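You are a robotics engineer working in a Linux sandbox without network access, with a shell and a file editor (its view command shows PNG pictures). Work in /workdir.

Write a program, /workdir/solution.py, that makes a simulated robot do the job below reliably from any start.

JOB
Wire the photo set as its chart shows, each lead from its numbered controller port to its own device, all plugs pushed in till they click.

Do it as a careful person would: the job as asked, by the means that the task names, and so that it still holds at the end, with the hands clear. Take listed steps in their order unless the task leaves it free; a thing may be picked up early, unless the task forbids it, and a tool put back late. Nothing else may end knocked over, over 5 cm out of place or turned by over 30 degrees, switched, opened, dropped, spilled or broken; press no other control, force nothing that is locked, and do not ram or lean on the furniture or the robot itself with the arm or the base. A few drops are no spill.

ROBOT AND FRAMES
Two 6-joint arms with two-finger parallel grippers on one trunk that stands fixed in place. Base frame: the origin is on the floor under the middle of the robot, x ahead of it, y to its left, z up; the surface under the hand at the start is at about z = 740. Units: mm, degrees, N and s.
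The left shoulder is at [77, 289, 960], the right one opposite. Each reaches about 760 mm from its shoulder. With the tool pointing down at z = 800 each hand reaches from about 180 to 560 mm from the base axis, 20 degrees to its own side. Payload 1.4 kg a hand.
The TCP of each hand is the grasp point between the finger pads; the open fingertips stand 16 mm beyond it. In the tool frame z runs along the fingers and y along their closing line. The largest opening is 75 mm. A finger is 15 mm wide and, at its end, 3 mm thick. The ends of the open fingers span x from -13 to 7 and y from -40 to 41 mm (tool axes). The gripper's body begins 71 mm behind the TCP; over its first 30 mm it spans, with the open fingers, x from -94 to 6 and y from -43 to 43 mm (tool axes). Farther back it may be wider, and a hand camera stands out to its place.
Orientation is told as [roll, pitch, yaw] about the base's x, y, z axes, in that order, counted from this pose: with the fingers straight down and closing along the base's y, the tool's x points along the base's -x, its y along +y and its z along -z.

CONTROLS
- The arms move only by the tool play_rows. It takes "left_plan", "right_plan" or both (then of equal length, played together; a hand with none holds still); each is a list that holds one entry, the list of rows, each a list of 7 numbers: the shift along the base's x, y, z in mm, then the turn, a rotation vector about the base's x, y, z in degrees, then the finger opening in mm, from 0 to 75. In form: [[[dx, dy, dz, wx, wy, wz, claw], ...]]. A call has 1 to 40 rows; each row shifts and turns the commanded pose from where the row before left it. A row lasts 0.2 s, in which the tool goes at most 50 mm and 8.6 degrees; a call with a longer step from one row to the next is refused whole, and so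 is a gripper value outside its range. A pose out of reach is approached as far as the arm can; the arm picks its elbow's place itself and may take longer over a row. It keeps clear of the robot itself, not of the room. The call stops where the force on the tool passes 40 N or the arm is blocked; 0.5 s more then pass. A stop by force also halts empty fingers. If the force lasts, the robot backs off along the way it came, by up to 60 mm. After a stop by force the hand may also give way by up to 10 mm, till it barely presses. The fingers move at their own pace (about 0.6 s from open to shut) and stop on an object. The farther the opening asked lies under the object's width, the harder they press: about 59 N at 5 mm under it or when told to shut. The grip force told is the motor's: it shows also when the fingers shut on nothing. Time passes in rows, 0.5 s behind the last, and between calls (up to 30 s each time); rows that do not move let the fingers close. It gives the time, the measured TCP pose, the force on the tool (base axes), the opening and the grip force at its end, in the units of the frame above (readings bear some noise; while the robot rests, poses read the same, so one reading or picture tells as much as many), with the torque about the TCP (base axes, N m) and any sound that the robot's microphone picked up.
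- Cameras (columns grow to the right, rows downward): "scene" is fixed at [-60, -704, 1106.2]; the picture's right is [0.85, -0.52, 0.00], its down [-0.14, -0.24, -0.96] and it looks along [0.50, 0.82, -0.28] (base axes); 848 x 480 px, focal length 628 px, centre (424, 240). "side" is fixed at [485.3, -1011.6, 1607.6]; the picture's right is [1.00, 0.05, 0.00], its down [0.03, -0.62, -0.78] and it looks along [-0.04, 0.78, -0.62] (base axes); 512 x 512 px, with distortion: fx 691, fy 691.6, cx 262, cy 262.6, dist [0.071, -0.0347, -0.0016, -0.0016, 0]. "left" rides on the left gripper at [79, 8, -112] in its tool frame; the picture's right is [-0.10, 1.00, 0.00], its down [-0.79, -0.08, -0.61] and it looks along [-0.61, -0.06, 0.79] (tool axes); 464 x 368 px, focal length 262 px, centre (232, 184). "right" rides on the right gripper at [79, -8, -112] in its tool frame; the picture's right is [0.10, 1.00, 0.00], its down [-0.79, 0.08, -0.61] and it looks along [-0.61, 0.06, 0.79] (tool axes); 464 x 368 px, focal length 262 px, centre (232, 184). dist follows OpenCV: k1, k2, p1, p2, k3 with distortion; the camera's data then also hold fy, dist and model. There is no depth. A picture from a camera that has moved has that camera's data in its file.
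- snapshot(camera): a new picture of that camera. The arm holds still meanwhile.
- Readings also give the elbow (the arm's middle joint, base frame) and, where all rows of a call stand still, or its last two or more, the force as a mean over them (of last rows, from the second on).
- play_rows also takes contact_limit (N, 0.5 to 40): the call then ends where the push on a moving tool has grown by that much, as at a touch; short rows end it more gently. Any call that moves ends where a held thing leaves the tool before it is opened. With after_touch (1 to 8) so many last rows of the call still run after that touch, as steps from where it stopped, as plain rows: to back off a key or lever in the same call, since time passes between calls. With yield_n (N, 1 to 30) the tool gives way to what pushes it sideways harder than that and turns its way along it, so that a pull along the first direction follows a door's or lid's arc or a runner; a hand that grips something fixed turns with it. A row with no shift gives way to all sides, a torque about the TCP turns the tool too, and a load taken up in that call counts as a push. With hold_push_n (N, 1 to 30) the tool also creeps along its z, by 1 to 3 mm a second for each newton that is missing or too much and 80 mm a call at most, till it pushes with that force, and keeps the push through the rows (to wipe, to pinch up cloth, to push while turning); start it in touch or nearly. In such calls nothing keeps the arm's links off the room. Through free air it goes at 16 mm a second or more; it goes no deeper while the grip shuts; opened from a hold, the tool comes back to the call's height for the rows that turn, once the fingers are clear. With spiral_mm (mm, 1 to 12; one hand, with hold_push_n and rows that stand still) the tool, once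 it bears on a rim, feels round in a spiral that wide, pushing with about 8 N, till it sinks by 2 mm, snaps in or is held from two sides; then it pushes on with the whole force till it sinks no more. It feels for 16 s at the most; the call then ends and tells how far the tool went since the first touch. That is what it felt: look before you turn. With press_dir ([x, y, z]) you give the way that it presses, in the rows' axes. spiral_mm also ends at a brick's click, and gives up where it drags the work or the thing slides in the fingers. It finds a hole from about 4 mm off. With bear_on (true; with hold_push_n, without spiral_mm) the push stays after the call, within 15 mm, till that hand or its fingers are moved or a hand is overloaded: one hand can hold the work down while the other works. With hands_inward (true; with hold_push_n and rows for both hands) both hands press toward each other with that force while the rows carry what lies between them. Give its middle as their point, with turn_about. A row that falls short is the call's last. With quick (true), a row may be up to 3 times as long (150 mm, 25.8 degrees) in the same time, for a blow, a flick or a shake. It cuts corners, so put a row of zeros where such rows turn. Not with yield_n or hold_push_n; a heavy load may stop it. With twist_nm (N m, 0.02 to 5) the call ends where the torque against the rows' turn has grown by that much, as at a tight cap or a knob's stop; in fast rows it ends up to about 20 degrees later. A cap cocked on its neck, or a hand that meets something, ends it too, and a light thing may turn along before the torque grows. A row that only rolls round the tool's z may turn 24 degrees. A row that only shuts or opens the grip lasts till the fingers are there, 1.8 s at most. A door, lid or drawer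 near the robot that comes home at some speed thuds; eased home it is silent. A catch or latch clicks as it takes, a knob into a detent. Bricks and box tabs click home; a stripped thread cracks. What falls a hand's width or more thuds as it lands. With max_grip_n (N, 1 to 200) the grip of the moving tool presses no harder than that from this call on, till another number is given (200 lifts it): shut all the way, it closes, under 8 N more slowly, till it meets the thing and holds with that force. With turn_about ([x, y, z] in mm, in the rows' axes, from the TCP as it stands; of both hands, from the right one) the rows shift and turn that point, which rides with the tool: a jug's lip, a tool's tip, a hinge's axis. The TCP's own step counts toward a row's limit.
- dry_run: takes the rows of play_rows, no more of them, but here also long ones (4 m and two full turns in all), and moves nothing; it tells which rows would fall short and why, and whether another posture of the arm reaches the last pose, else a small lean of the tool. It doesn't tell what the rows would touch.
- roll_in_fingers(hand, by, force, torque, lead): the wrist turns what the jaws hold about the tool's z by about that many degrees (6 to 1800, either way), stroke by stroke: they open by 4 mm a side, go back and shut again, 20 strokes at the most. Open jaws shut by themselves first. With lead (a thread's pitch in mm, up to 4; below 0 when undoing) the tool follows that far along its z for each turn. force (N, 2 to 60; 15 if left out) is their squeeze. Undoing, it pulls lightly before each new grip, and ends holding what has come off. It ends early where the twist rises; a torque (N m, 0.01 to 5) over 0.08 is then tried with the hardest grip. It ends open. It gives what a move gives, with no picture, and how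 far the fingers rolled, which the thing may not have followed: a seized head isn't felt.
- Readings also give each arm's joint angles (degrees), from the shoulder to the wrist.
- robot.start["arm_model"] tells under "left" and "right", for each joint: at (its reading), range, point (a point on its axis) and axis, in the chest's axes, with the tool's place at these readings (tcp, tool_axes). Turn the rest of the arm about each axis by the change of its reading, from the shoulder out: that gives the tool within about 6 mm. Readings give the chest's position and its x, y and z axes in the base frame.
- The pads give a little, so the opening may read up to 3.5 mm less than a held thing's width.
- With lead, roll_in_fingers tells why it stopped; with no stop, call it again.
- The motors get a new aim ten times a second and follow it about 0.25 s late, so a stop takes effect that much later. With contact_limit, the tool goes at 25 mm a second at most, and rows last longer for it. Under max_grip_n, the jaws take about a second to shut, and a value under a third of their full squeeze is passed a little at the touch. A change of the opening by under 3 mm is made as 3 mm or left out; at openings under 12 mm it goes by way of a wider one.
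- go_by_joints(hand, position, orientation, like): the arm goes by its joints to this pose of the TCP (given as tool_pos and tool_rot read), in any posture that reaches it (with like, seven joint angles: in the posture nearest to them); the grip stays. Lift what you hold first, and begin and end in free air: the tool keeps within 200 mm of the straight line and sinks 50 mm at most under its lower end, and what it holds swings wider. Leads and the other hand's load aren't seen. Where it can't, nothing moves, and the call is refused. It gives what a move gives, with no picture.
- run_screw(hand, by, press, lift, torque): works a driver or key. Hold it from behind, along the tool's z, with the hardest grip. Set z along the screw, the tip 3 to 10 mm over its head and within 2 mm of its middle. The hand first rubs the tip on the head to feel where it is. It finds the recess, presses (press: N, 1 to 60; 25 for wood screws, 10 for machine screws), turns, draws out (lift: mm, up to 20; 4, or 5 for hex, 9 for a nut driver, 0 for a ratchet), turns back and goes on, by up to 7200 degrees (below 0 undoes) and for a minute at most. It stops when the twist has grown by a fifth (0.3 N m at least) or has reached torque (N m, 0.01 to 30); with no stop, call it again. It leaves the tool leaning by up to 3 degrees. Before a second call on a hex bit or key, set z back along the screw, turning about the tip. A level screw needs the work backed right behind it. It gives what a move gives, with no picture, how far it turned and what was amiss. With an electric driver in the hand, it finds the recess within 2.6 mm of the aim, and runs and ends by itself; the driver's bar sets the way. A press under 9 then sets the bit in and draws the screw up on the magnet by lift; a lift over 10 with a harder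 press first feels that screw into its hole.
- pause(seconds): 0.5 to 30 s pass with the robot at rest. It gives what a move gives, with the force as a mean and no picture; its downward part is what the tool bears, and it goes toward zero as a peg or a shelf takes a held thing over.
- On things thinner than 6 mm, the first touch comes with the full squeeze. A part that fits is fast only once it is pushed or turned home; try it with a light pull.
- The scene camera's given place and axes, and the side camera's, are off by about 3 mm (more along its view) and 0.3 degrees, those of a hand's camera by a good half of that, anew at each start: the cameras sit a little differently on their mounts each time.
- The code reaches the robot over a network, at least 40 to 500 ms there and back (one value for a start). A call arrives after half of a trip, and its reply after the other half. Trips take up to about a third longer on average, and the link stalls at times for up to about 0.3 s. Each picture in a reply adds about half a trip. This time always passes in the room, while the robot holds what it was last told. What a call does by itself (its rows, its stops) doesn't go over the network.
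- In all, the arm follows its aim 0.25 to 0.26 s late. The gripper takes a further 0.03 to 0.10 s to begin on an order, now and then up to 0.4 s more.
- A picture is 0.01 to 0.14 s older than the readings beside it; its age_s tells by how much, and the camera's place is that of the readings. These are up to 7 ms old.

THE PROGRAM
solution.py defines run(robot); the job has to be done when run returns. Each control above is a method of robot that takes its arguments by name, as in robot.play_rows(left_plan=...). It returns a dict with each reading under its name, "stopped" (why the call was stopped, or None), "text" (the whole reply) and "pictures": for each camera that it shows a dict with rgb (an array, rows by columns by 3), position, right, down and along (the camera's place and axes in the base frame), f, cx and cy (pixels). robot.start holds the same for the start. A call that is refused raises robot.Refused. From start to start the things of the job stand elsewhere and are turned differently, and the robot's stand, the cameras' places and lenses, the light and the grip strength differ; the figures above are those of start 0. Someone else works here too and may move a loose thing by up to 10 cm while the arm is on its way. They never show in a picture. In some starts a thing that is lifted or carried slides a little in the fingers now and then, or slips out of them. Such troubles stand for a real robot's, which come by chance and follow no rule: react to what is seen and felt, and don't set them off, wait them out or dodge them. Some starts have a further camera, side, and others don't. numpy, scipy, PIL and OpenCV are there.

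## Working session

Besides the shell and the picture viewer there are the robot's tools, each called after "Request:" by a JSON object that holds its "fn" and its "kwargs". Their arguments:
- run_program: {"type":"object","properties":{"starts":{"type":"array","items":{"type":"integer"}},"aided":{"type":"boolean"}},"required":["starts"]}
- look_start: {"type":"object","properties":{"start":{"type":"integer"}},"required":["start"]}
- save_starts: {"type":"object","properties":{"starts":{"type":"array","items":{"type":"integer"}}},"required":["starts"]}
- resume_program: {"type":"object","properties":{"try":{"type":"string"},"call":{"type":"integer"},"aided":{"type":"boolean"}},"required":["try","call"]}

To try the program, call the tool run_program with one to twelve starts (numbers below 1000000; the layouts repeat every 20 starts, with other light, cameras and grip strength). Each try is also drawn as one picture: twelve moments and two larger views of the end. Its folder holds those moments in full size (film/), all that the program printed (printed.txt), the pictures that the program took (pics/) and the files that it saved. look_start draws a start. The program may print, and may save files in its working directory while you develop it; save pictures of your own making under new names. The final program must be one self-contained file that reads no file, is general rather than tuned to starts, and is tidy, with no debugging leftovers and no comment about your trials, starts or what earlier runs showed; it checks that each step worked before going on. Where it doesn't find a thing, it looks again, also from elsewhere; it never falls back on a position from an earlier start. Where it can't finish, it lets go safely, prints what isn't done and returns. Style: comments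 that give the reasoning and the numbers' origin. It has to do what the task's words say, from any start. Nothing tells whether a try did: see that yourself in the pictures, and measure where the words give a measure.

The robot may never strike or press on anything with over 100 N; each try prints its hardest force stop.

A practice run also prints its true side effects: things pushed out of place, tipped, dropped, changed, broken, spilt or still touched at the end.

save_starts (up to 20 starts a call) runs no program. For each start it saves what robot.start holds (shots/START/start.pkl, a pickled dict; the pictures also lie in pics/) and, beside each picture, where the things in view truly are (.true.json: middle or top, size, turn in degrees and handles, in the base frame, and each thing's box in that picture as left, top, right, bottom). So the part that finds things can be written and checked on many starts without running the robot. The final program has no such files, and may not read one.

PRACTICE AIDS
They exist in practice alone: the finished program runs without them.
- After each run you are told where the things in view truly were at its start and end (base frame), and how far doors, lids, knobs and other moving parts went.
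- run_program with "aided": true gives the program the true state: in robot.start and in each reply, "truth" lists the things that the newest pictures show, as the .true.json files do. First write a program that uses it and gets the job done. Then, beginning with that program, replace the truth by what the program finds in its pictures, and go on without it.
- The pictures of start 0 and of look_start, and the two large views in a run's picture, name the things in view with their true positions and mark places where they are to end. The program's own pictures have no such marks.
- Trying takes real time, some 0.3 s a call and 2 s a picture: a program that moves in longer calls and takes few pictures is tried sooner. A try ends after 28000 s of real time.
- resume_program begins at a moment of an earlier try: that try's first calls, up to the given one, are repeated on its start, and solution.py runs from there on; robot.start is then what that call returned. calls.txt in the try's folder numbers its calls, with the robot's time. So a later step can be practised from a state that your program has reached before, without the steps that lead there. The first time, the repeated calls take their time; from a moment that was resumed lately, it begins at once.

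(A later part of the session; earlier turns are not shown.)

Request:
{"fn": "run_program", "kwargs": {"starts": [102,105,106,107,108,109,111,112,114,115], "aided": true}}

```text
start 102: the program ran to its end; ended at 590 s after 352 calls; force stops 1, the hardest at 40 N; side effects: none; picture: runs/017_start102/film.png
truly, at the start (base frame, mm): yellow lead middle [432.0, 326.0, 743.0]; yellow plug middle [456.0, 233.0, 746.0], turned -153.0 degrees; yellow plug middle [494.0, 253.0, 746.0], turned -153.0 degrees; red lead middle [301.0, 218.0, 742.0]; red plug middle [304.0, 72.0, 746.0], turned -171.0 degrees; red plug middle [345.0, 79.0, 746.0], turned -171.0 degrees; blue lead middle [422.0, -188.0, 742.0]; blue plug middle [431.0, -51.0, 746.0], turned 3.0 degrees; blue plug middle [473.0, -48.0, 746.0], turned 3.0 degrees; green lead middle [501.0, 6.0, 742.0]; green plug middle [466.0, 129.0, 746.0], turned 7.0 degrees; green plug middle [508.0, 134.0, 746.0], turned 7.0 degrees; white lead middle [446.0, -385.0, 743.0]; white plug middle [459.0, -288.0, 746.0], turned -20.0 degrees; white plug middle [498.0, -302.0, 746.0], turned -20.0 degrees
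truly, at the end (base frame, mm): yellow lead middle [462.0, 86.0, 764.0]; yellow plug middle [527.0, 50.0, 770.0], turned -90.0 degrees; yellow plug middle [527.0, 169.0, 770.0], turned -88.0 degrees; red lead middle [408.0, 160.0, 750.0]; red plug middle [527.0, 10.0, 770.0], turned -89.0 degrees; red plug middle [527.0, 315.0, 770.0], turned -90.0 degrees; blue lead middle [462.0, -190.0, 759.0]; blue plug middle [527.0, -30.0, 770.0], turned -90.0 degrees; blue plug middle [526.0, -385.0, 770.0], turned -90.0 degrees; green lead middle [496.0, -173.0, 769.0]; green plug middle [528.0, -70.0, 770.0], turned 90.0 degrees; green plug middle [528.0, -285.0, 770.0], turned -90.0 degrees; white lead middle [449.0, -138.0, 760.0]; white plug middle [528.0, -111.0, 770.0], turned -89.0 degrees; white plug middle [528.0, -190.0, 770.0], turned -90.0 degrees; chalk pack middle [435.0, -605.0, 749.0], turned 7.0 degrees
All five leads are home at both ends.

start 105: the program ran to its end; ended at 641 s after 365 calls; force stops 0; side effects: none; picture: runs/017_start105/film.png
truly, at the start (base frame, mm): yellow lead middle [390.0, 337.0, 743.0]; yellow plug middle [395.0, 241.0, 746.0], turned -164.0 degrees; yellow plug middle [435.0, 253.0, 746.0], turned -164.0 degrees; red lead middle [255.0, 251.0, 742.0]; red plug middle [282.0, 108.0, 746.0], turned -161.0 degrees; red plug middle [321.0, 122.0, 746.0], turned -161.0 degrees; blue lead middle [286.0, -204.0, 742.0]; blue plug middle [274.0, -58.0, 746.0], turned 2.0 degrees; blue plug middle [308.0, -62.0, 746.0], turned -10.0 degrees; green lead middle [365.0, -101.0, 742.0]; green plug middle [386.0, 25.0, 746.0], turned -19.0 degrees; green plug middle [426.0, 12.0, 746.0], turned -19.0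 degrees; white lead middle [460.0, -318.0, 742.0]; white plug middle [414.0, -236.0, 746.0], turned 25.0 degrees; white plug middle [452.0, -218.0, 746.0], turned 25.0 degrees
truly, at the end (base frame, mm): yellow lead middle [455.0, 130.0, 775.0]; yellow plug middle [477.0, 100.0, 770.0], turned -90.0 degrees; yellow plug middle [476.0, 219.0, 770.0], turned -88.0 degrees; red lead middle [357.0, 213.0, 752.0]; red plug middle [477.0, 60.0, 770.0], turned -90.0 degrees; red plug middle [476.0, 364.0, 770.0], turned -89.0 degrees; blue lead middle [368.0, -156.0, 755.0]; blue plug middle [477.0, 20.0, 770.0], turned -90.0 degrees; blue plug middle [475.0, -335.0, 770.0], turned -90.0 degrees; green lead middle [369.0, -126.0, 751.0]; green plug middle [479.0, -20.0, 770.0], turned -90.0 degrees; green plug middle [477.0, -235.0, 770.0], turned -90.0 degrees; white lead middle [385.0, -98.0, 756.0]; white plug middle [478.0, -60.0, 770.0], turned -90.0 degrees; white plug middle [479.0, -140.0, 770.0], turned -90.0 degrees; chalk pack middle [385.0, -555.0, 749.0], turned 7.0 degrees
All five leads are home at both ends.

start 106: the program ran to its end; ended at 691 s after 391 calls; force stops 0; side effects: none; picture: runs/017_start106/film.png
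truly, at the start (base frame, mm): yellow lead middle [423.0, 210.0, 743.0]; yellow plug middle [423.0, 114.0, 746.0], turned -167.0 degrees; yellow plug middle [464.0, 124.0, 746.0], turned -167.0 degrees; red lead middle [326.0, 140.0, 742.0]; red plug middle [318.0, -5.0, 746.0], turned -175.0 degrees; red plug middle [360.0, -1.0, 746.0], turned -175.0 degrees; blue lead middle [402.0, -349.0, 742.0]; blue plug middle [331.0, -222.0, 746.0], turned 21.0 degrees; blue plug middle [370.0, -207.0, 746.0], turned 21.0 degrees; green lead middle [421.0, -142.0, 742.0]; green plug middle [428.0, -15.0, 746.0], turned -11.0 degrees; green plug middle [469.0, -23.0, 746.0], turned -11.0 degrees; white lead middle [503.0, -282.0, 742.0]; white plug middle [442.0, -209.0, 746.0], turned 34.0 degrees; white plug middle [477.0, -185.0, 746.0], turned 34.0 degrees
truly, at the end (base frame, mm): yellow lead middle [438.0, 111.0, 756.0]; yellow plug middle [527.0, 50.0, 770.0], turned -91.0 degrees; yellow plug middle [527.0, 170.0, 770.0], turned -90.0 degrees; red lead middle [407.0, 163.0, 752.0]; red plug middle [527.0, 10.0, 770.0], turned -90.0 degrees; red plug middle [527.0, 315.0, 770.0], turned -90.0 degrees; blue lead middle [423.0, -204.0, 752.0]; blue plug middle [527.0, -30.0, 770.0], turned -90.0 degrees; blue plug middle [526.0, -385.0, 770.0], turned -90.0 degrees; green lead middle [432.0, -178.0, 756.0]; green plug middle [528.0, -70.0, 770.0], turned -90.0 degrees; green plug middle [528.0, -285.0, 770.0], turned -90.0 degrees; white lead middle [446.0, -174.0, 751.0]; white plug middle [529.0, -110.0, 770.0], turned -90.0 degrees; white plug middle [529.0, -190.0, 770.0], turned -90.0 degrees; chalk pack middle [435.0, -605.0, 749.0], turned 7.0 degrees
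All five leads are home at both ends.

start 107: the program ran to its end; ended at 586 s after 344 calls; force stops 0; side effects: none; picture: runs/017_start107/film.png
truly, at the start (base frame, mm): yellow lead middle [406.0, 389.0, 743.0]; yellow plug middle [383.0, 296.0, 746.0], turned 179.0 degrees; yellow plug middle [425.0, 295.0, 746.0], turned 179.0 degrees; red lead middle [305.0, 258.0, 742.0]; red plug middle [332.0, 115.0, 746.0], turned -161.0 degrees; red plug middle [372.0, 129.0, 746.0], turned -161.0 degrees; blue lead middle [306.0, -139.0, 742.0]; blue plug middle [306.0, 6.0, 746.0], turned -8.0 degrees; blue plug middle [347.0, 1.0, 746.0], turned -8.0 degrees; green lead middle [438.0, -37.0, 742.0]; green plug middle [429.0, 91.0, 746.0], turned -5.0 degrees; green plug middle [471.0, 87.0, 746.0], turned -5.0 degrees; white lead middle [382.0, -264.0, 743.0]; white plug middle [403.0, -169.0, 746.0], turned -24.0 degrees; white plug middle [442.0, -186.0, 746.0], turned -24.0 degrees
truly, at the end (base frame, mm): yellow lead middle [438.0, 210.0, 755.0]; yellow plug middle [527.0, 150.0, 770.0], turned -90.0 degrees; yellow plug middle [527.0, 270.0, 770.0], turned -89.0 degrees; red lead middle [408.0, 262.0, 750.0]; red plug middle [527.0, 110.0, 770.0], turned -90.0 degrees; red plug middle [527.0, 415.0, 770.0], turned -89.0 degrees; blue lead middle [419.0, -107.0, 751.0]; blue plug middle [526.0, 69.0, 770.0], turned -88.0 degrees; blue plug middle [526.0, -285.0, 770.0], turned -91.0 degrees; green lead middle [457.0, -69.0, 758.0]; green plug middle [529.0, 29.0, 770.0], turned -89.0 degrees; green plug middle [529.0, -185.0, 770.0], turned -91.0 degrees; white lead middle [455.0, -50.0, 763.0]; white plug middle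 [529.0, -11.0, 770.0], turned -89.0 degrees; white plug middle [529.0, -90.0, 770.0], turned -90.0 degrees; chalk pack middle [435.0, -505.0, 749.0], turned 7.0 degrees
All five leads are home at both ends.

start 108: the program ran to its end; ended at 672 s after 390 calls; force stops 0; side effects: none; picture: runs/017_start108/film.png
truly, at the start (base frame, mm): yellow lead middle [358.0, 346.0, 743.0]; yellow plug middle [370.0, 251.0, 746.0], turned -160.0 degrees; yellow plug middle [410.0, 265.0, 746.0], turned -160.0 degrees; red lead middle [304.0, 243.0, 742.0]; red plug middle [284.0, 105.0, 746.0], turned 168.0 degrees; red plug middle [325.0, 96.0, 746.0], turned 168.0 degrees; blue lead middle [259.0, -125.0, 742.0]; blue plug middle [250.0, 20.0, 746.0], turned -5.0 degrees; blue plug middle [292.0, 17.0, 746.0], turned -5.0 degrees; green lead middle [401.0, -82.0, 742.0]; green plug middle [382.0, 31.0, 746.0], turned 22.0 degrees; green plug middle [421.0, 46.0, 746.0], turned 22.0 degrees; white lead middle [465.0, -228.0, 742.0]; white plug middle [419.0, -152.0, 746.0], turned 34.0 degrees; white plug middle [454.0, -128.0, 746.0], turned 34.0 degrees
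truly, at the end (base frame, mm): yellow lead middle [388.0, 209.0, 757.0]; yellow plug middle [477.0, 150.0, 770.0], turned -90.0 degrees; yellow plug middle [476.0, 270.0, 770.0], turned -89.0 degrees; red lead middle [358.0, 257.0, 751.0]; red plug middle [477.0, 110.0, 771.0], turned -89.0 degrees; red plug middle [477.0, 415.0, 770.0], turned -90.0 degrees; blue lead middle [369.0, -107.0, 751.0]; blue plug middle [475.0, 70.0, 769.0], turned -90.0 degrees; blue plug middle [476.0, -285.0, 770.0], turned -90.0 degrees; green lead middle [406.0, -89.0, 759.0]; green plug middle [479.0, 30.0, 770.0], turned -90.0 degrees; green plug middle [479.0, -185.0, 770.0], turned -90.0 degrees; white lead middle [411.0, -89.0, 764.0]; white plug middle [478.0, -10.0, 770.0], turned -89.0 degrees; white plug middle [479.0, -90.0, 770.0], turned -90.0 degrees; chalk pack middle [385.0, -505.0, 749.0], turned 7.0 degrees
All five leads are home at both ends.

start 109: the program ran to its end; ended at 1297 s after 697 calls; force stops 1, the hardest at 40 N; side effects: none; picture: runs/017_start109/film.png
truly, at the start (base frame, mm): yellow lead middle [422.0, 314.0, 743.0]; yellow plug middle [378.0, 229.0, 746.0], turned 165.0 degrees; yellow plug middle [419.0, 218.0, 746.0], turned 165.0 degrees; red lead middle [354.0, 243.0, 742.0]; red plug middle [308.0, 119.0, 746.0], turned 144.0 degrees; red plug middle [342.0, 95.0, 746.0], turned 144.0 degrees; blue lead middle [353.0, -213.0, 742.0]; blue plug middle [336.0, -69.0, 746.0], turned -1.0 degrees; blue plug middle [378.0, -70.0, 746.0], turned -1.0 degrees; green lead middle [461.0, 104.0, 742.0]; green plug middle [456.0, 232.0, 746.0], turned -7.0 degrees; green plug middle [497.0, 227.0, 746.0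], turned -7.0 degrees; white lead middle [431.0, -285.0, 743.0]; white plug middle [413.0, -188.0, 746.0], turned -2.0 degrees; white plug middle [455.0, -190.0, 746.0], turned -2.0 degrees
truly, at the end (base frame, mm): yellow lead middle [437.0, 211.0, 755.0]; yellow plug middle [526.0, 150.0, 770.0], turned -89.0 degrees; yellow plug middle [527.0, 270.0, 770.0], turned -89.0 degrees; red lead middle [409.0, 257.0, 749.0]; red plug middle [526.0, 110.0, 770.0], turned -90.0 degrees; red plug middle [525.0, 415.0, 769.0], turned -90.0 degrees; blue lead middle [419.0, -106.0, 752.0]; blue plug middle [527.0, 70.0, 770.0], turned -90.0 degrees; blue plug middle [526.0, -285.0, 770.0], turned -91.0 degrees; green lead middle [491.0, -156.0, 756.0]; green plug middle [529.0, -185.0, 770.0], turned -91.0 degrees; green plug middle [496.0, -24.0, 767.0], turned -42.0 degrees; white lead middle [471.0, -37.0, 767.0]; white plug middle [529.0, -10.0, 770.0], turned -90.0 degrees; white plug middle [529.0, -90.0, 770.0], turned -90.0 degrees; chalk pack middle [435.0, -505.0, 749.0], turned 7.0 degrees
Not done: the green lead is not home in the port 4.

start 111: the program ran to its end; ended at 1391 s after 825 calls; force stops 4, the hardest at 40 N; side effects: none; picture: runs/017_start111/film.png
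truly, at the start (base frame, mm): yellow lead middle [494.0, 196.0, 743.0]; yellow plug middle [474.0, 102.0, 746.0], turned -179.0 degrees; yellow plug middle [516.0, 102.0, 746.0], turned -179.0 degrees; red lead middle [389.0, 190.0, 742.0]; red plug middle [325.0, 59.0, 746.0], turned 162.0 degrees; red plug middle [364.0, 46.0, 746.0], turned 162.0 degrees; blue lead middle [313.0, -420.0, 742.0]; blue plug middle [314.0, -275.0, 746.0], turned -8.0 degrees; blue plug middle [355.0, -281.0, 746.0], turned -8.0 degrees; green lead middle [506.0, -195.0, 742.0]; green plug middle [468.0, -72.0, 746.0], turned 8.0 degrees; green plug middle [510.0, -67.0, 746.0], turned 8.0 degrees; white lead middle [429.0, -450.0, 743.0]; white plug middle [392.0, -358.0, 746.0], turned 10.0 degrees; white plug middle [434.0, -351.0, 746.0], turned 10.0 degrees
truly, at the end (base frame, mm): yellow lead middle [438.0, 7.0, 756.0]; yellow plug middle [526.0, -51.0, 770.0], turned -90.0 degrees; yellow plug middle [527.0, 70.0, 770.0], turned -90.0 degrees; red lead middle [441.0, 62.0, 759.0]; red plug middle [523.0, -90.0, 770.0], turned -91.0 degrees; red plug middle [525.0, 215.0, 770.0], turned -88.0 degrees; blue lead middle [419.0, -307.0, 751.0]; blue plug middle [526.0, -131.0, 769.0], turned -87.0 degrees; blue plug middle [526.0, -485.0, 770.0], turned -91.0 degrees; green lead middle [459.0, -269.0, 761.0]; green plug middle [529.0, -170.0, 770.0], turned -90.0 degrees; green plug middle [529.0, -385.0, 770.0], turned -90.0 degrees; white lead middle [448.0, -275.0, 763.0]; white plug middle [528.0, -211.0, 770.0], turned -89.0 degrees; white plug middle [529.0, -290.0, 770.0], turned 93.0 degrees; chalk pack middle [435.0, -705.0, 749.0], turned 7.0 degrees
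All five leads are home at both ends.

start 112: the program ran to its end; ended at 685 s after 358 calls; force stops 0; side effects: none; picture: runs/017_start112/film.png
truly, at the start (base frame, mm): yellow lead middle [442.0, 329.0, 743.0]; yellow plug middle [451.0, 233.0, 746.0], turned -162.0 degrees; yellow plug middle [490.0, 246.0, 746.0], turned -162.0 degrees; red lead middle [265.0, 301.0, 733.0]; red plug middle [297.0, 159.0, 746.0], turned -157.0 degrees; red plug middle [335.0, 176.0, 746.0], turned -157.0 degrees; blue lead middle [295.0, -76.0, 742.0]; blue plug middle [311.0, 69.0, 746.0], turned -14.0 degrees; blue plug middle [352.0, 58.0, 746.0], turned -14.0 degrees; green lead middle [459.0, -56.0, 742.0]; green plug middle [445.0, 29.0, 746.0], turned 27.0 degrees; green plug middle [483.0, 49.0, 746.0], turned 27.0 degrees; white lead middle [358.0, -204.0, 743.0]; white plug middle [396.0, -114.0, 746.0], turned -35.0 degrees; white plug middle [431.0, -138.0, 746.0], turned -35.0 degrees
truly, at the end (base frame, mm): yellow lead middle [438.0, 210.0, 756.0]; yellow plug middle [527.0, 150.0, 770.0], turned -90.0 degrees; yellow plug middle [527.0, 270.0, 770.0], turned -89.0 degrees; red lead middle [408.0, 264.0, 751.0]; red plug middle [527.0, 110.0, 770.0], turned -90.0 degrees; red plug middle [527.0, 415.0, 770.0], turned -88.0 degrees; blue lead middle [418.0, -107.0, 753.0]; blue plug middle [526.0, 69.0, 770.0], turned -87.0 degrees; blue plug middle [526.0, -285.0, 770.0], turned -91.0 degrees; green lead middle [491.0, -68.0, 765.0]; green plug middle [528.0, 29.0, 770.0], turned -89.0 degrees; green plug middle [529.0, -185.0, 770.0], turned -90.0 degrees; white lead middle [436.0, -57.0, 756.0]; white plug middle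 [529.0, -10.0, 770.0], turned -90.0 degrees; white plug middle [529.0, -90.0, 770.0], turned -90.0 degrees; chalk pack middle [435.0, -505.0, 749.0], turned 7.0 degrees
All five leads are home at both ends.

start 114: the program ran to its end; ended at 1599 s after 837 calls; force stops 0; side effects: none; picture: runs/017_start114/film.png
truly, at the start (base frame, mm): yellow lead middle [464.0, 286.0, 743.0]; yellow plug middle [408.0, 208.0, 746.0], turned 157.0 degrees; yellow plug middle [447.0, 191.0, 746.0], turned 157.0 degrees; red lead middle [282.0, 279.0, 741.0]; red plug middle [313.0, 137.0, 746.0], turned -159.0 degrees; red plug middle [352.0, 152.0, 746.0], turned -159.0 degrees; blue lead middle [303.0, -260.0, 742.0]; blue plug middle [334.0, -118.0, 746.0], turned -21.0 degrees; blue plug middle [373.0, -133.0, 746.0], turned -21.0 degrees; green lead middle [437.0, -56.0, 742.0]; green plug middle [399.0, 66.0, 746.0], turned 8.0 degrees; green plug middle [441.0, 72.0, 746.0], turned 8.0 degrees; white lead middle [506.0, -318.0, 742.0]; white plug middle [458.0, -233.0, 746.0], turned 18.0 degrees; white plug middle [497.0, -220.0, 746.0], turned 18.0 degrees
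truly, at the end (base frame, mm): yellow lead middle [438.0, 110.0, 756.0]; yellow plug middle [527.0, 50.0, 770.0], turned -90.0 degrees; yellow plug middle [527.0, 170.0, 770.0], turned -89.0 degrees; red lead middle [407.0, 163.0, 752.0]; red plug middle [527.0, 10.0, 770.0], turned -90.0 degrees; red plug middle [527.0, 315.0, 770.0], turned -89.0 degrees; blue lead middle [418.0, -208.0, 753.0]; blue plug middle [526.0, -30.0, 769.0], turned -90.0 degrees; blue plug middle [526.0, -385.0, 770.0], turned -91.0 degrees; green lead middle [415.0, -182.0, 752.0]; green plug middle [528.0, -70.0, 770.0], turned -90.0 degrees; green plug middle [529.0, -285.0, 770.0], turned -91.0 degrees; white lead middle [515.0, -121.0, 758.0]; white plug middle [533.0, -208.0, 746.0], turned 178.0 degrees; white plug middle [529.0, -190.0, 770.0], turned -91.0 degrees; chalk pack middle [435.0, -605.0, 749.0], turned 7.0 degrees
Not done: the white lead is not home in the port 5.

start 115: the program ran to its end; ended at 584 s after 348 calls; force stops 1, the hardest at 40 N; side effects: none; picture: runs/017_start115/film.png
truly, at the start (base frame, mm): yellow lead middle [334.0, 248.0, 743.0]; yellow plug middle [349.0, 154.0, 746.0], turned -161.0 degrees; yellow plug middle [385.0, 167.0, 746.0], turned -161.0 degrees; red lead middle [307.0, 179.0, 743.0]; red plug middle [279.0, 50.0, 746.0], turned -170.0 degrees; red plug middle [318.0, 24.0, 746.0], turned 174.0 degrees; blue lead middle [252.0, -301.0, 742.0]; blue plug middle [240.0, -156.0, 746.0], turned -3.0 degrees; blue plug middle [282.0, -158.0, 746.0], turned -3.0 degrees; green lead middle [370.0, -139.0, 742.0]; green plug middle [357.0, -11.0, 746.0], turned -3.0 degrees; green plug middle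 [399.0, -14.0, 746.0], turned -3.0 degrees; white lead middle [436.0, -419.0, 743.0]; white plug middle [421.0, -322.0, 746.0], turned -4.0 degrees; white plug middle [463.0, -324.0, 746.0], turned -4.0 degrees
truly, at the end (base frame, mm): yellow lead middle [397.0, 132.0, 758.0]; yellow plug middle [477.0, 50.0, 770.0], turned -92.0 degrees; yellow plug middle [477.0, 170.0, 770.0], turned -90.0 degrees; red lead middle [407.0, 149.0, 760.0]; red plug middle [475.0, 10.0, 769.0], turned -88.0 degrees; red plug middle [477.0, 315.0, 770.0], turned -89.0 degrees; blue lead middle [369.0, -207.0, 755.0]; blue plug middle [477.0, -30.0, 770.0], turned -90.0 degrees; blue plug middle [477.0, -385.0, 770.0], turned -90.0 degrees; green lead middle [369.0, -179.0, 751.0]; green plug middle [478.0, -70.0, 770.0], turned -90.0 degrees; green plug middle [479.0, -285.0, 770.0], turned -90.0 degrees; white lead middle [385.0, -159.0, 757.0]; white plug middle [479.0, -110.0, 770.0], turned -90.0 degrees; white plug middle [477.0, -190.0, 770.0], turned -90.0 degrees; chalk pack middle [385.0, -605.0, 749.0], turned 7.0 degrees
All five leads are home at both ends.
```

```bash
cd /workdir && python summ.py runs/017_start{102,109,111,114,115}/out.txt | cut -c1-1500
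```

```text
runs/017_start102/out.txt 
R: f2 c STOP@34 G19.2 f2 c G10.8T~1p16 =w-tr:T@62 | f1 c G11.2T~1p20 =w-p5:T@90 | f2 c G10.8T~7p20 =g-ca:T@124 | f1 c G10.8T~1p20 =g-p4:T@152 | f2 c G11.2T~1p12 =b-mt:T@176 | f1 c G10.5T~1p20 =b-p3:T@204 |
L: f2 c G11.2T~3p16 =y-te:T@247 | f1 c G10.8T~2p16 =y-p1:T@274 | f2 c G10.8T~1p20 =r-bt:T@302 | f1 c G10.8T~1p16 =r-p2:T@328 | (-1.0,0.8) (1.0,0.83) (1.5,0.55) (2.0,0.66) (1.5,0.83) (-0.5,0.79) (2.5,0.53) (1.0,0.7) (0.5,0.93) (-2.0,0.85)
runs/017_start109/out.txt 
R: f2 c G10.8T~7p20 =w-tr:T@58 | f2 f4 c G11.0T~1p20 =w-p5:T@88 | f2 c G10.2 Fm STOP@101 Ft =g-ca:F@104 | f0 f2 f1 c G10.8T~9p16 =g-ca:T@142 | f1 c^10 G0.8 f1 c^10 G11.0 =g-p4:F@170 | f2 c! f1 c!^25 f1 c! f2 c! f0 f0 f1 c! f0 f0 f1 c! f0 f0 f0 f0 f0 f0 f0 f2 c G11.0T~1p16 =b-mt:T@242 | f1 c G10.5T~2p~2p~3p20 =b-p3:T@280 |
L: f2 c G11.0T~3p23 =y-te:T@327 | f1 c G11.0T~2p20 =y-p1:T@356 | f2 c G11.0T~1p20 =r-bt:T@384 | f1 c G11.0T~2p20 =r-p2:T@413 | (-0.5,0.89) (1.0,0.82) (1.5,0.59) (1.5,0.89) (0.5,0.77) f1 f0 f1 f0 f0 f1 c!^-20 f2 c! f1 c!^-20 f1 c!^-25 f0 f0 f1 c! f0 f0 f1 c!^25 f0 f0 f0 f0 f0 f0 f0 (0.5,0.82) (2.5,0.68) (-0.0,0.91) (1.5,0.9) (-0.5,0.89) (1.0,0.79) (1.5,0.55) (1.5,0.83) (0.5,0.77) f1 c! f1 c! f1 c! f1 c! f0 f0 f1 c! f0 f0 f1 c! f0 f0 f0 f0 f0 f0 f0 (0.5,0.8) (2.0,0.67) (0.5,0.94) (1.5,0.89) (-1.0,0.88) (1.0,0.86) (1.0,0.52) (1.0,0.84) (0.5,0.78) f1 c! f1 c! f1 c! f1 c! f0 f0 f1 c!^25 f0 f0 f1 c! f0 f0 f0 f0 f0 f0 f0 (0.5,0.79) (2.0,0.66) (-0.0,0.93) (1.5,0.91) (-1.0,0.89) (1.0,0.86) (1.5,0.57) (1.5,0.68) (0.5,0.76) f1 c!^-20 f1 c! f1 c! f1 c! f0 f0 f1 c! f0 f0 f1 c! f0 f0 f0 f0 f0 f0 f0 (0.5,0.8) (3.0,0.68) (0.5,0.94) (1.5,0.91)
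runs/017_start111/out.txt 
R: f3 c G10.4T~5p^p^pp^^^^ STOP@70p^^^^ STOP@80pT~1ppp STOP@100p^^^^ STOP@110p^^ STOP@116p =w-tr:F@124 | f3 c G11.0T~1p20 =w-p5:T@151 | f1 c G10.6T~5p20 =w-tr:T@183 | f2 c G10.3T~5p^p12 =g-ca:T@213 | f1 c G11.0T~1p20 =g-p4:T@241 | f2 c G11.0T~2p20 =b-mt:T@270 | f1 c G11.0T~1ppp STOP@300p STOP@302p G10.3ppp STOP@325p STOP@327p =b-p3:T@332 | Ft
L: f2 c G10.3T~2p16 =y-te:T@371 | f0 f0 f2 c c^10 G10.4 =y-p1:F@395 | f1 c STOP@401 Fm f1 c G11.0 =y-p1:F@419 | f3 c^5 G10.4T~2p16 =y-p1:T@446 | f2 c G11.0T~1p16 =r-bt:T@472 | f1 c STOP@481 G10.6T~1p12 =r-p2:T@496 | (-1.0,0.87) (-1.5,0.85) (1.0,0.76) (1.5,0.75) (0.5,0.79) (0.5,0.77) (14.0,0.0) (-3.0,0.72) (11.5,0.53) (7.5,0.52) G10.4ppp STOP@536p STOP@538p (14.0,0.0) (1.0,0.06) f1 f3 (1.5,0.82) f2 f2 c!^-20 f3 c^-20 STOP@566 Fm f3 f0 f1 c! RL@577 G4.3 f2 c! G11.2 =y-te:F@601 | f2 f0 f0 f1 f0 f0 c! f2 f0 f0 f0 f0 f0 c! RL@630 f1 f0 f0 f0 f0 f0 c G0.0 f2 f0 f0 f0 f0 f0 c! f2 c!^-20 G0.2 f1 c! f1 f0 f0 f0 f0 f0 c! c! G10.3 =y-te:F@708 | f1 f0 f1 c! f2 f0 f2 c^10 G10.3 =y-te:F@738 | f1 c c G10.6 Ft =y-te:F@756 | f1 c G11.2T~3p16 =y-te:T@784 | (-1.0,0.86) (-1.0,0.84) (0.5,0.69) (1.5,0.77) (-0.0,0.8) (-0.0,0.76) (9.0,0.14) (2.5,0.87) (9.5,0.44) f0 f0 f0 f0 f1 f0 (-0.0,0.95) (2.0,0.86)
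runs/017_start114/out.txt 
R: f2 c G10.5T~5ppp STOP@56p^ STOP@60p G10.5p^^^p^^^^p^^^^p^^ STOP@107p STOP@109p STOP@111p =w-tr:T@116 | f0 f1 f2 c G0.0 f0 f2 f1 c G16.5 f1 f1 f2 f4 c c! G11.4 =w-p5:F@169 | f2 c! f0 f3 c! f0 f1 c! c! f0 f2 c! RL@194 f1 c! f0 f2 c! f0 f0 f2 f1 f1 f2 c! f1 f0 f1 c! f1 f1 c! f2 c G11.1T~7p16 =g-ca:T@263 | f1 c G11.1T~6p16 =g-p4:T@294 | f2 c G10.5T~1p20 =b-mt:T@322 | f1 c G11.1T~2p~2p~2p12 =b-p3:T@355 |
L: f2 c G10.5T~3p^p23 =y-te:T@404 | f1 c G10.5T~2p16 =y-p1:T@431 | f2 c G10.5T~1p20 =r-bt:T@459 | f1 c G10.5T~2p12 =r-p2:T@484 | (-0.5,0.83) (1.0,0.93) (1.0,0.58) (1.0,0.86) (2.0,0.68) f0 f2 f0 f3 c! f0 f3 c! RL@512 f0 f2 c! f0 f1 f4 c! f0 f1 c! RL@532 f0 f1 f2 f0 f0 f2 f0 f3 c! f0 f1 f0 f1 f0 f0 f0 c! RL@566 (-1.5,0.77) (1.0,0.7) (-0.0,0.95) (-2.0,0.82) (-1.5,0.83) (1.0,0.94) (2.0,0.56) (1.0,0.87) (2.0,0.67) f0 f3 c! f0 f1 f2 f2 f0 f2 f1 c! RL@608 f0 f3 c! f1 f2 f0 f3 c! f0 f4 f0 f2 c! f0 f1 c! RL@640 f0 f2 c! (-1.5,0.79) (0.5,0.7) (-0.0,0.92) (-2.0,0.81) (-1.0,0.85) (1.0,0.94) (1.0,0.61) (1.0,0.89) (1.5,0.68) f0 f2 f2 c! f0 f2 c! f0 f2 c! RL@686 f0 f2 c! f0 f2 f0 f4 c! f1 f2 f0 f1 f1 c! RL@714 f0 f3 c! f0 f1 f1 c! (-2.0,0.79) (1.5,0.7) (0.5,0.95) (-2.0,0.81) (-1.0,0.81) (1.0,0.93) (1.5,0.63) (1.0,0.89) (1.5,0.7) f0 f1 f0 f3 c! f0 f2 f0 f2 f1 f0 f2 c! f0 f1 f2 c! f0 f1 f1 f3 f0 f0 f1 f0 f2 c! f1 f0 f3 c! f0 f3 f1 f1 f0 f1 f0 f0 (-1.5,0.8) (1.5,0.7) (0.5,0.92) (-2.0,0.82)
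runs/017_start115/out.txt 
R: f2 c G10.4T~1p20 =w-p5:T@50 | f1 c G10.2T~5p^p20 =w-tr:T@84 | f2 c G10.6T~5p12 =g-ca:T@112 | f1 c G10.9T~5p16 =g-p4:T@142 | f2 c STOP@151 G10.4T~1p16 =b-mt:T@168 | f1 c G10.9T~1p12 =b-p3:T@192 |
L: f2 c G10.6T~5p16 =y-te:T@237 | f1 c G10.2T~2p12 =y-p1:T@262 | f0 f2 c G11.2T~4p20 =r-bt:T@295 | f1 c G10.9T~2p20 =r-p2:T@324 | (-1.0,0.83) (0.5,0.94) (2.5,0.65) (0.5,0.88) (1.5,0.85) (-0.0,0.75) (1.5,0.7) (1.5,0.72) (-0.0,0.94) (-1.5,0.87)
```

```bash
cd /workdir && for d in runs/017*; do echo $d $(tail -1 $d/out.txt) $(stat -c %y $d/out.txt | cut -c12-16); done; sh(){ awk -F'[/ ]' -v a=$2 -v b=$3 '$2>=a && $2<=b' runs/017_start$1/out.txt | tr -s ' ' | sed 's/array//g; s/stopped in row//' | cut -c1-${4:-170}; }; echo 109; sh 109 90 104 | grep -v "look"; sh 109 143 180 | grep -v "look\|move\|travel"
```

```text
runs/017_start102 590/352 END real 1284 cpu 37 09:14
runs/017_start105 641/365 END real 1288 cpu 36 09:14
runs/017_start106 691/391 END real 1420 cpu 38 09:16
runs/017_start107 586/344 END real 1203 cpu 35 09:12
runs/017_start108 672/390 END real 1427 cpu 35 09:16
runs/017_start109 1297/697 END real 2167 cpu 77 09:28
runs/017_start111 1391/825 END real 2873 cpu 74 09:40
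runs/017_start112 684/358 END real 1326 cpu 37 09:14
runs/017_start114 1599/837 END real 2467 cpu 180 09:33
runs/017_start115 584/348 END real 1321 cpu 34 09:14
109
178/90 travel right [-145. 78.1 125. 80. 0. 24. ] 0 36.87 miss [ 0.4 3.8 3.1 0.2 -0.2 0.6] 
178/91 found green [([-85.0, 161.0], 83, 0.96, ([-84.2, 162. , 6. , 83. , 0. ])), ([-43.0, 155.0], 83, 0.95, ([-43.2, 155. , 6. , 83. , 0. ]))]
182/92 travel right [-43.3 154.6 40.8 74.8 -15. 42. ] 0 28.45 miss [ 0. 1.9 3.2 0.2 -0.6 0.4] 
182/93 close green [-43.3 154.6 5.8] 84.0 0.0 0.81 [-43.2 155. 6. 83. 0. ]
184/94 move [-43.3 154.6 13.8 76. -15. 42. ] miss [ 2.1 9.5 18.1 -0.4 -1.1 2.4] 
187/95 move [-43.3 154.6 4.8 76. -15. 42. ] miss [-1.9 4.6 7.7 0.1 -0.1 0.4] 
190/97 GRIP 10.2 47.9 [-47.5 160.1 11. 76.6 -14.3 42.4]
190/97 move [-47.5 160.1 66. 76.6 -14.3 42.4] miss [ 0. 0. -55. 0. 0. 0.] FAILED
190/98 held green 1.5 42.43 0.99 0.99 [ 4.4 -1.7 2.3 -0.6 0. 42.3]
195/99 travel right [ -61.5 -260. 56.9 0. -40. 42.4] 0 32.79 miss [12.9 65.6 -7.6 6. 11.7 2. ] 
200/101 STOPPED  15 (right hand): the force on the tool passed its limit at 40 N (the readin [5.5, 6.3, 2.4]
200/101 travel right [-43.3 154.6 30.8 76. -15. 42. ] 0 21.66 miss [ 22.1 -202.6 -15.7 -6.1 -10.9 -34.9] FAILED
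204/104 move [-34.1 -58. 45.4 68.8 -27. 5.9] miss [ 3.3 9.9 -5. -3. -0.9 3.6] 
204/104 RESULT green camera False
281/145 found green [([-26.0, -88.0], 10, 0.6, ([-28. , -90.4, 10. , 12. , -1. ]))]
286/147 close green [-25.9 -88.7 8.4] 20.17 10.0 0.57 [-28.9 -90.6 9. 16. 0. ]
293/150 GRIP 0.8 1.9 [-27.5 -81.5 34.3 22.1 0.2 45.8]
301/155 found green [([-28.0, -89.0], 17, 0.77, ([-28.9, -90.6, 9. , 16. , 0. ]))]
305/157 close green [-26.8 -90.4 8.4] 12.33 10.0 0.62 [-28.9 -90.6 9. 16. 0. ]
312/161 GRIP 11.0 52.6 [-25.9 -87.6 8.7 13.7 -0.6 45.5]
314/163 held green 4.1 35.49 0.95 0.95 [ 3.2 4.2 -0.9 1.9 0. 41.1]
326/170 RESULT green port 4 False
331/173 found green [([-39.0, -82.0], -3, 0.67, ([-45.2, -93.6, 29. , 54. , -22. ])), ([-71.0, -93.0], 109, 0.52, ([-45.2, -93.6, 29. , 54. , -22. ]))]
336/175 close green [-31.9 -91.6 5.8] -18.17 0.0 0.05 [-44.2 -93.6 27. 53. -23. ]
341/177 found green [([-38.0, -83.0], 5, 0.67, ([-45.2, -93.6, 28. , 52. , -22. ]))]
345/179 close green [-31.2 -91.9 12.1] -1.33 25.0 0.17 [-42.5 -93.4 25. 43. -12. ]
```

```bash
cd /workdir && cat > sh.sh <<'EOF'
#!/bin/bash
# sh.sh run_start from to [width]
awk -F'[/ ]' -v a=$2 -v b=$3 '$2>=a && $2<=b' /workdir/runs/$1/out.txt | tr -s ' ' | sed 's/array//g; s/stopped in row//; s/\[ /[/g; s/ \]/]/g; s/\.0\b//g; s/\.\([] ,]\)/\1/g; s/^[0-9]*\///' | cut -c1-${4:-150}
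EOF
chmod +x sh.sh; ./sh.sh 017_start114 22 64 | grep -v "look\|move\|travel\|SWEEP"; echo; ./sh.sh 017_start114 116 175 200 | grep -v "look\|move\|travel"
```

```text
23 CHART [253.6 105.8 134.7 3] 0.66
25 found white [([-42, -191], 109, 0.87, ([-42.4, -191.9, 6 , 108 , 0])), ([-82, -204], 109, 0.86, ([-81.4, -204.9, 6 , 108 , 0]))]
27 close white [-42.6 -189.6 5.8] 108.33 0 0.83 [-42.4 -191.9 6 108 0]
31 GRIP 10.5 50.8 [-40 -189.5 9.9 84 -15.2 35.4]
33 held white 1.5 35.4 0.54 0.54 [1.7 0.8 2.6 -0.8 0 35.4]
35 held white 1.5 35.4 1 1 [0.6 -0.3 3.2 0.1 0 35.3]
38 TOUCH timer -5 [-3.3 -5 11.3]
45 PUSH 7 [3.4 -0.7 3.5] [-0.7 -0.6 -0.1] [4.4, 5.2, -3] 10.2 [6 0 0 -1 -1]
47 PUSH 12 [6.6 -2.1 1.6] [-0.5 -0.6 -1.4] [-1.9, 3.9, -2.6] 10.2 [2 0 0 -1 -1]
49 PUSH 16 [8.3 -2.1 2] [-0.5 -0.8 -0.8] [-4.4, 3.2, -3.6] 10.2 [-0 0 0 -1 -1]
51 PUSH 20 [8.5 -2 2.2] [-0.6 -0.9 -0.9] [0.8, 3.4, -3.1] 10.2 [-0 0 0 -1 -1]
53 PUSH 23 [9.8 -1.9 2.6] [-0.6 -0.8 -0.8] [1.8, 4.7, -3] 10.2 [-0 0 1 -1 -2]
55 PUSH 26 [11 -2.4 3] [-0.9 -0.9 -0.3] [-1.2, 4.9, -5.1] 10.2 [0 0 0 0 -1]
56 STOPPED  8 (right hand): the arm was blocked; the commanded pose is now the measured [1.3, 1.9, -0.6]
57 PUSH 28 [16.8 -1.6 8.8] [-1 0.3 2.7] [1.3, 1.9, -0.6] 10.2 [0 0 0 0 0]
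59 STRAIGHTEN [14.8 -0.4 4.2] [-0 -0 0 1 0]
60 STOPPED  9 (right hand): the arm was blocked; the commanded pose is now the measured [-4.7, -1, -3.9]
61 PUSH 30 [17 -0.8 8.5] [1.5 0.9 3.2] [-4.7, -1, -3.9] 10.2 [-0 -1 0 1 0]

116 RESULT white timer True
119 found white []
121 found white [([-35, -153], -26, 0.5, ([-25.9, -155.3, 6 , -20 , 0]))]
123 found white [([-26, -154], -19, 0.58, ([-25.9, -155.3, 6 , -20 , 0])), ([-166, -137], -137, 0.42, ([-25.9, -155.3, 6 , -20 , 0]))]
125 close white [-25.1 -154.8 5.8] -19.83 0 0.7 [-25.9 -155.3 6 -20 0]
128 GRIP 0 42.3 [-26.9 -160.2 33.8 -12.5 -2.7 36.2]
133 found white []
135 found white [([-32, -154], -25, 0.52, ([-25.9, -155.3, 6 , -20 , 0])), ([-165, -159], 160, 0.43, ([-25.9, -155.3, 6 , -20 , 0]))]
137 found white [([-27, -153], -17, 0.75, ([-25.9, -155.3, 6 , -20 , 0]))]
139 close white [-25.1 -154.8 5.8] -19.67 0 0.73 [-25.9 -155.3 6 -20 0]
142 GRIP 16.5 15.8 [-26.3 -155.3 8.4 -11.5 -0.3 34.8]
147 found white [([-26, -159], -18, 0.44, ([-25.9, -158.4, 6 , -18 , 0]))]
149 found white [([-38, -157], -20, 0.52, ([-25.9, -158.4, 6 , -18 , 0]))]
151 found white [([-29, -158], -16, 0.46, ([-25.9, -158.4, 6 , -18 , 0])), ([-163, -161], 158, 0.44, ([-25.9, -158.4, 6 , -18 , 0]))]
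153 found white [([-38, -150], -1, 0.57, ([-25.9, -158.4, 6 , -18 , 0])), ([-25, -159], -19, 0.5, ([-25.9, -158.4, 6 , -18 , 0])), ([-161, -137], -155, 0.44, ([-25.9, -158.4, 6 , -18 , 0])), ([-70, -1
155 close white [-26.8 -158.4 5.8] -19 0 0.58 [-25.9 -158.4 6 -18 0]
157 close white [-27.6 -157.3 5.8] -15.67 0 0.52 [-25.9 -158.4 6 -18 0]
161 GRIP 11.4 55.3 [-26.6 -157.2 8.7 -15.5 -0.2 35.3]
163 held white 1.5 35.33 1 1 [2.5 -0.7 5 7 -25 30.4]
169 RESULT white port 5 False
172 found white [([-78, -26], 114, 0.62, ([-13, -160, 30, 1, 0])), ([-24, -129], -80, 0.4, ([-9.5, -163.1, 6 , -76 , 0]))]
174 close white [-85.8 -29.1 5.8] 119.83 0 0.3 [-13 -160 30 1 0]
```

```bash
cd /workdir && ls runs/017_start114; sed -n '46,49p' runs/017_start114/calls.txt | cut -c1-200; ./sh.sh 017_start111 24 124 | grep -v "look\|move\|travel\|SWEEP" | sed 's/\] \[[^]]*\] *\(snap\)\? *\[[^]]*\]/] \1/' | cut -c1-110 | awk 'NR<=16 || /TOUCH|STOP/' | head -30; echo; ./sh.sh 017_start111 284 304 | grep "PUSH\|STOP"| sed 's/\] \[[^]]*\] *\(snap\)\? *\[[^]]*\]/] \1/' | cut -c1-100
```

```text
calls.txt
film
film.png
log.pkl
out.txt
pics
printed.txt
solution.py
46 84.8 s play_rows
47 85.0 s snapshot
48 90.3 s play_rows
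49 90.5 s snapshot
25 CHART [261 -34 134.7 1] 0.64
27 found white [([-106, -222], 100, 0.87, ([-105.7, -223 , 6 , 100 , 0])), ([-148, -229], 100, 0.82, ([-147.7,
29 close white [-105.5 -222.8 5.8] 100.17 0 0.75 [-105.7 -223 6 100 0]
33 GRIP 10.4 52.5 [-110.3 -222.9 5.3 91.4 -3.5 35]
35 held white 1.5 35.04 0.76 0.76 [-1.4 1.5 2.2 -0.2 0 34.5]
37 held white 1.5 35.04 1 1 [-1.3 0.1 1 0.1 1 35.2]
40 TOUCH timer -5 [-3.5 -3.2 11.7]
47 PUSH 7 [-0 -1.3 -3.3]  10.3 [10 -0.1 -3 2 8]
49 STRAIGHTEN [-2.5 -0.6 1.7] [14 -0.1 1 2 7]
51 PUSH 12 [-4 -1.1 -4]  10.3 [14 -0.1 -1 4 13]
53 STRAIGHTEN [-1.2 0.7 6.7] [13 0.8 6 5 17]
55 PUSH 16 [-2.3 -0.4 2]  10.3 [13 0.8 6 7 20]
57 PUSH 20 [-1.6 -0.5 1.7]  10.3 [12 0.8 5 7 23]
59 PUSH 23 [0.9 -0.6 1.3]  10.3 [10 -0.3 5 10 33]
61 PUSH 26 [12.7 0.3 11.9]  10.4 [-0.1 0.5 14 15 62]
63 STRAIGHTEN [15.3 1.2 7.2] [-0.1 1.5 10 15 62]
70 STOPPED  10 (right hand): the arm was blocked; the commanded pose is now the measure [-2.8, 1, -1.5]
80 STOPPED  8 (right hand): the arm was blocked; the commanded pose is now the measured [-7.2, -0.7, 0.3]
88 TOUCH timer -5 [9.6 -4.4 22]
100 STOPPED  7 (right hand): the arm was blocked; the commanded pose is now the measured [-6.9, 0, -0.2]
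110 STOPPED  9 (right hand): the arm was blocked; the commanded pose is now the measured [-7.2, -0.1, -1]
116 STOPPED  8 (right hand): the arm was blocked; the commanded pose is now the measured [-9.8, 0.3, 0.8]

289 PUSH 7 [3.8 -2.6 0.9]  10.4 [5 0 -1 0 2]
291 PUSH 12 [5.3 -4.2 0.1]  10.4 [2 0 -1 0 1]
293 PUSH 16 [7 -4.1 0.7]  10.4 [0 0 0 0 1]
295 PUSH 20 [7.2 -4 1.2]  10.4 [0 0 0 0 0]
297 PUSH 23 [7.8 -4.7 1.5]  10.4 [0 0 0 0 -1]
299 PUSH 26 [8.1 -3.9 2.3]  10.4 [0 0 1 -1 -2]
300 STOPPED  18 (right hand): the arm was blocked; the commanded pose is now the measure [0.2, 1.9, 
301 PUSH 28 [13.3 -3.7 5.2]  10.4 [0 0 0 1 1]
302 STOPPED  9 (right hand): the arm was blocked; the commanded pose is now the measured [-6.5, -0.2
303 PUSH 30 [12.5 -2.2 5]  10.4 [1 -1 0 2 0]
```

```bash
cd /workdir && ./sh.sh 017_start111 372 425 | grep -v "look\|SWEEP" | grep -v "^[0-9]* move.*\] $" | cut -c1-150 | head -40; echo; ./sh.sh 017_start111 474 545 | grep "close\|GRIP\|held\|STOP\|SEATED\|PUSH"| sed 's/\] \[[^]]*\] *\(snap\)\? *\[[^]]*\]/] \1/' | cut -c1-110 | grep -v "SEATED \(blue\|green\|white\)"; ./sh.sh 017_start111 800 830 | grep "SEATED \(red\|yellow\)"
```

```text
373 travel left [-85 242.7 125 -80 0 0] 0 33.12 miss [1.3 -0.3 2.3 0.1 0.2 0.1] 
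374 found yellow []
375 travel left [-225 160 195 0 0 3] 0 54 miss [-0.2 3.1 -0.2 -0.4 0.2 -0.1] 
376 found yellow []
377 travel left [-225 330 195 0 0 3] 0 54 miss [3.2 -0.4 2.1 0.1 -0.6 0.7] 
378 found yellow [([-39, 191], 9, 0.61, ([-31, 192, 6, 14, 0])), ([-162, 190], 138, 0.43, ([-31, 192, 6, 14, 0]))]
379 travel left [-39.5 190.8 40.8 8.8 0 35] 0 32.47 miss [-1.5 -1.2 -0.2 -0 -0.4 -0.3] 
380 close yellow [-31.9 192.6 5.8] 15 0 0.54 [-31 192 6 14 0]
381 travel left [-31.9 192.6 40.8 15 0 35] 0 23.25 miss [-0.2 -1.1 1.2 -0.3 -0 -0] 
382 close yellow [-33.8 192.1 8.4] 14.5 10 0.84 [-31 192 6 14 0]
386 GRIP 10.4 49.1 [-33.5 192.9 8.7 15.2 0.1 45.6]
388 held yellow 4.1 35.6 1 1 [3.4 -1.4 13.8 9.5 -39 42.9]
389 travel left [-57 76 53.9 0 0 35.6] 0 19.34 miss [12.2 103.2 -15.7 7.4 15.1 -1.3] 
391 travel left [-33.8 192.1 30.8 14.5 0 45] 0 8.12 miss [-7.9 -5.8 4.8 -0.5 1.6 -0] 
395 RESULT yellow port 1 False
397 travel left [-85 202.1 125 -80 0 0] 0 54 miss [0.2 0.9 0.9 0.4 0.4 -0.4] 
398 found yellow [([-23, 202], 37, 0.55, ([-24, 201, 6, 40, 0]))]
399 travel left [-23.1 201.7 40.8 37.5 -15 35] 0 10.79 miss [-1 0.8 -1.8 -0 0.4 -0.1] 
400 close yellow [-24.8 199.8 5.8] 41.33 0 0.58 [-24 201 6 40 0]
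401 STOPPED  4 (left hand): the held thing left the tool; the commanded pose is now the [-0.9, -1, 2.5]
401 move [-24.8 199.8 13.8 41.3 -15 35] miss [4.9 -0.6 16.2 -1.1 0.1 3] FAILED
405 travel left [-85 211.7 125 -80 0 0] 0 31.49 miss [-2.5 0.7 -4.2 0.1 -0.5 -0.7] 
406 found yellow [([-23, 202], 39, 0.58, ([-24, 201, 6, 40, 0]))]
407 travel left [-22.7 201.9 40.8 38.8 -15 35] 0 10.2 miss [-0.2 -0.1 -1.7 0 0 -0.2] 
408 close yellow [-24.9 199.6 5.8] 40 0 0.6 [-24 201 6 40 0]
412 GRIP 11 50.1 [-22.4 192.5 8.5 30 -10.3 36.2]
414 held yellow 1.5 36.19 1 1 [-9.8 -6.8 14.7 -20.7 -15 34]
415 travel left [-57 76 56.5 0 0 36.2] 0 13.83 miss [-0.1 -0.8 17.9 -0 -0.6 0.4] 
416 held yellow 1.5 36.19 1 1 [-14.2 0.9 16.4 6 -23 36.7]
419 RESULT yellow port 1 False
421 travel left [-145 86.1 125 -80 0 0] 0 54 miss [0.3 1.5 -3.6 -0.1 -0.1 -0.4] 
422 found yellow [([-47, 163], 50, 0.57, ([-46, 164, 6, 51, 0])), ([-28, 78], -27, 0.56, ([-29, 78, 6, -31, -1])), ([-116, 105], -19, 0.44, ([-29, 78,
423 travel left [-47.1 162.8 40.8 49.8 0 35] 0 31.68 miss [-2.6 -1.5 2 -0.4 0.2 -0.3] 
424 close yellow [-48.8 161.4 7.1] 53.17 5 0.79 [-46 164 6 51 0]

477 close red [-213.8 197.6 5.8] -86.67 0 0.83 [-214 197 6 -85 0]
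481 STOPPED  1 (left hand): the force on the tool passed its limit at 40 N (the readings [-0.1, 0.1, 1.2]
481 GRIP 10.6 54.4 [-214.6 197.8 7.4 -86.7 -0.2 34.8]
483 held red 1.5 34.78 1 1 [2.4 -1.9 3.5 -0.4 0 35.5]
485 held red 1.5 34.78 1 1 [2 0.5 2.9 -0.1 0 34.7]
491 PUSH 7 [5 1.4 6]  10.4 [5 0 1 0 -2]
493 PUSH 12 [9.7 2.9 5.5] snap 10.3 [1 0 1 1 -2]
513 SEATED red port 2 14 0 [-14 41 30 -3 -1]
515 SEATED red port 2 -3 0.72 [-14 41 30 -3 -1]
517 SEATED yellow port 1 11.5 0.53 [-13 80 30 -1 0]
519 SEATED yellow port 1 7.5 0.52 [-13 80 30 -1 0]
525 GRIP 10.4 49.1 [-19.6 81.9 27.4 -0.2 0.8 35]
527 PUSH 12 [1.9 6 2.1]  10.4 [0 0 0 0 0]
529 PUSH 16 [2.6 6 2.3]  10.4 [0 0 0 0 0]
531 PUSH 20 [3.8 6.4 3]  10.3 [0 0 0 0 -1]
533 PUSH 23 [4.7 6 3.4]  10.3 [0 0 0 0 -1]
535 PUSH 26 [6.4 6.1 4.1]  10.3 [0 0 0 1 -1]
536 STOPPED  12 (left hand): the force on the tool passed its limit at 40 N (the reading [6.3, -9.3, 0.2]
537 PUSH 28 [10 3.8 5.4]  10.3 [0 0 0 -1 0]
538 STOPPED  13 (left hand): the force on the tool passed its limit at 40 N (the reading [5.8, -8.9, 0.9]
539 PUSH 30 [9.9 4.8 3.8]  10.3 [0 0 0 -2 1]
801 SEATED red port 2 9 0.14 [-17 40 30 -1 0]
803 SEATED red port 2 2.5 0.87 [-17 40 30 -1 0]
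805 SEATED yellow port 1 9.5 0.44 [-14 79 30 0 1]
822 SEATED yellow turntable -0 0.95 [-13 200 30 0 0]
824 SEATED red back light 2 0.86 [-15 345 30 2 1]
```

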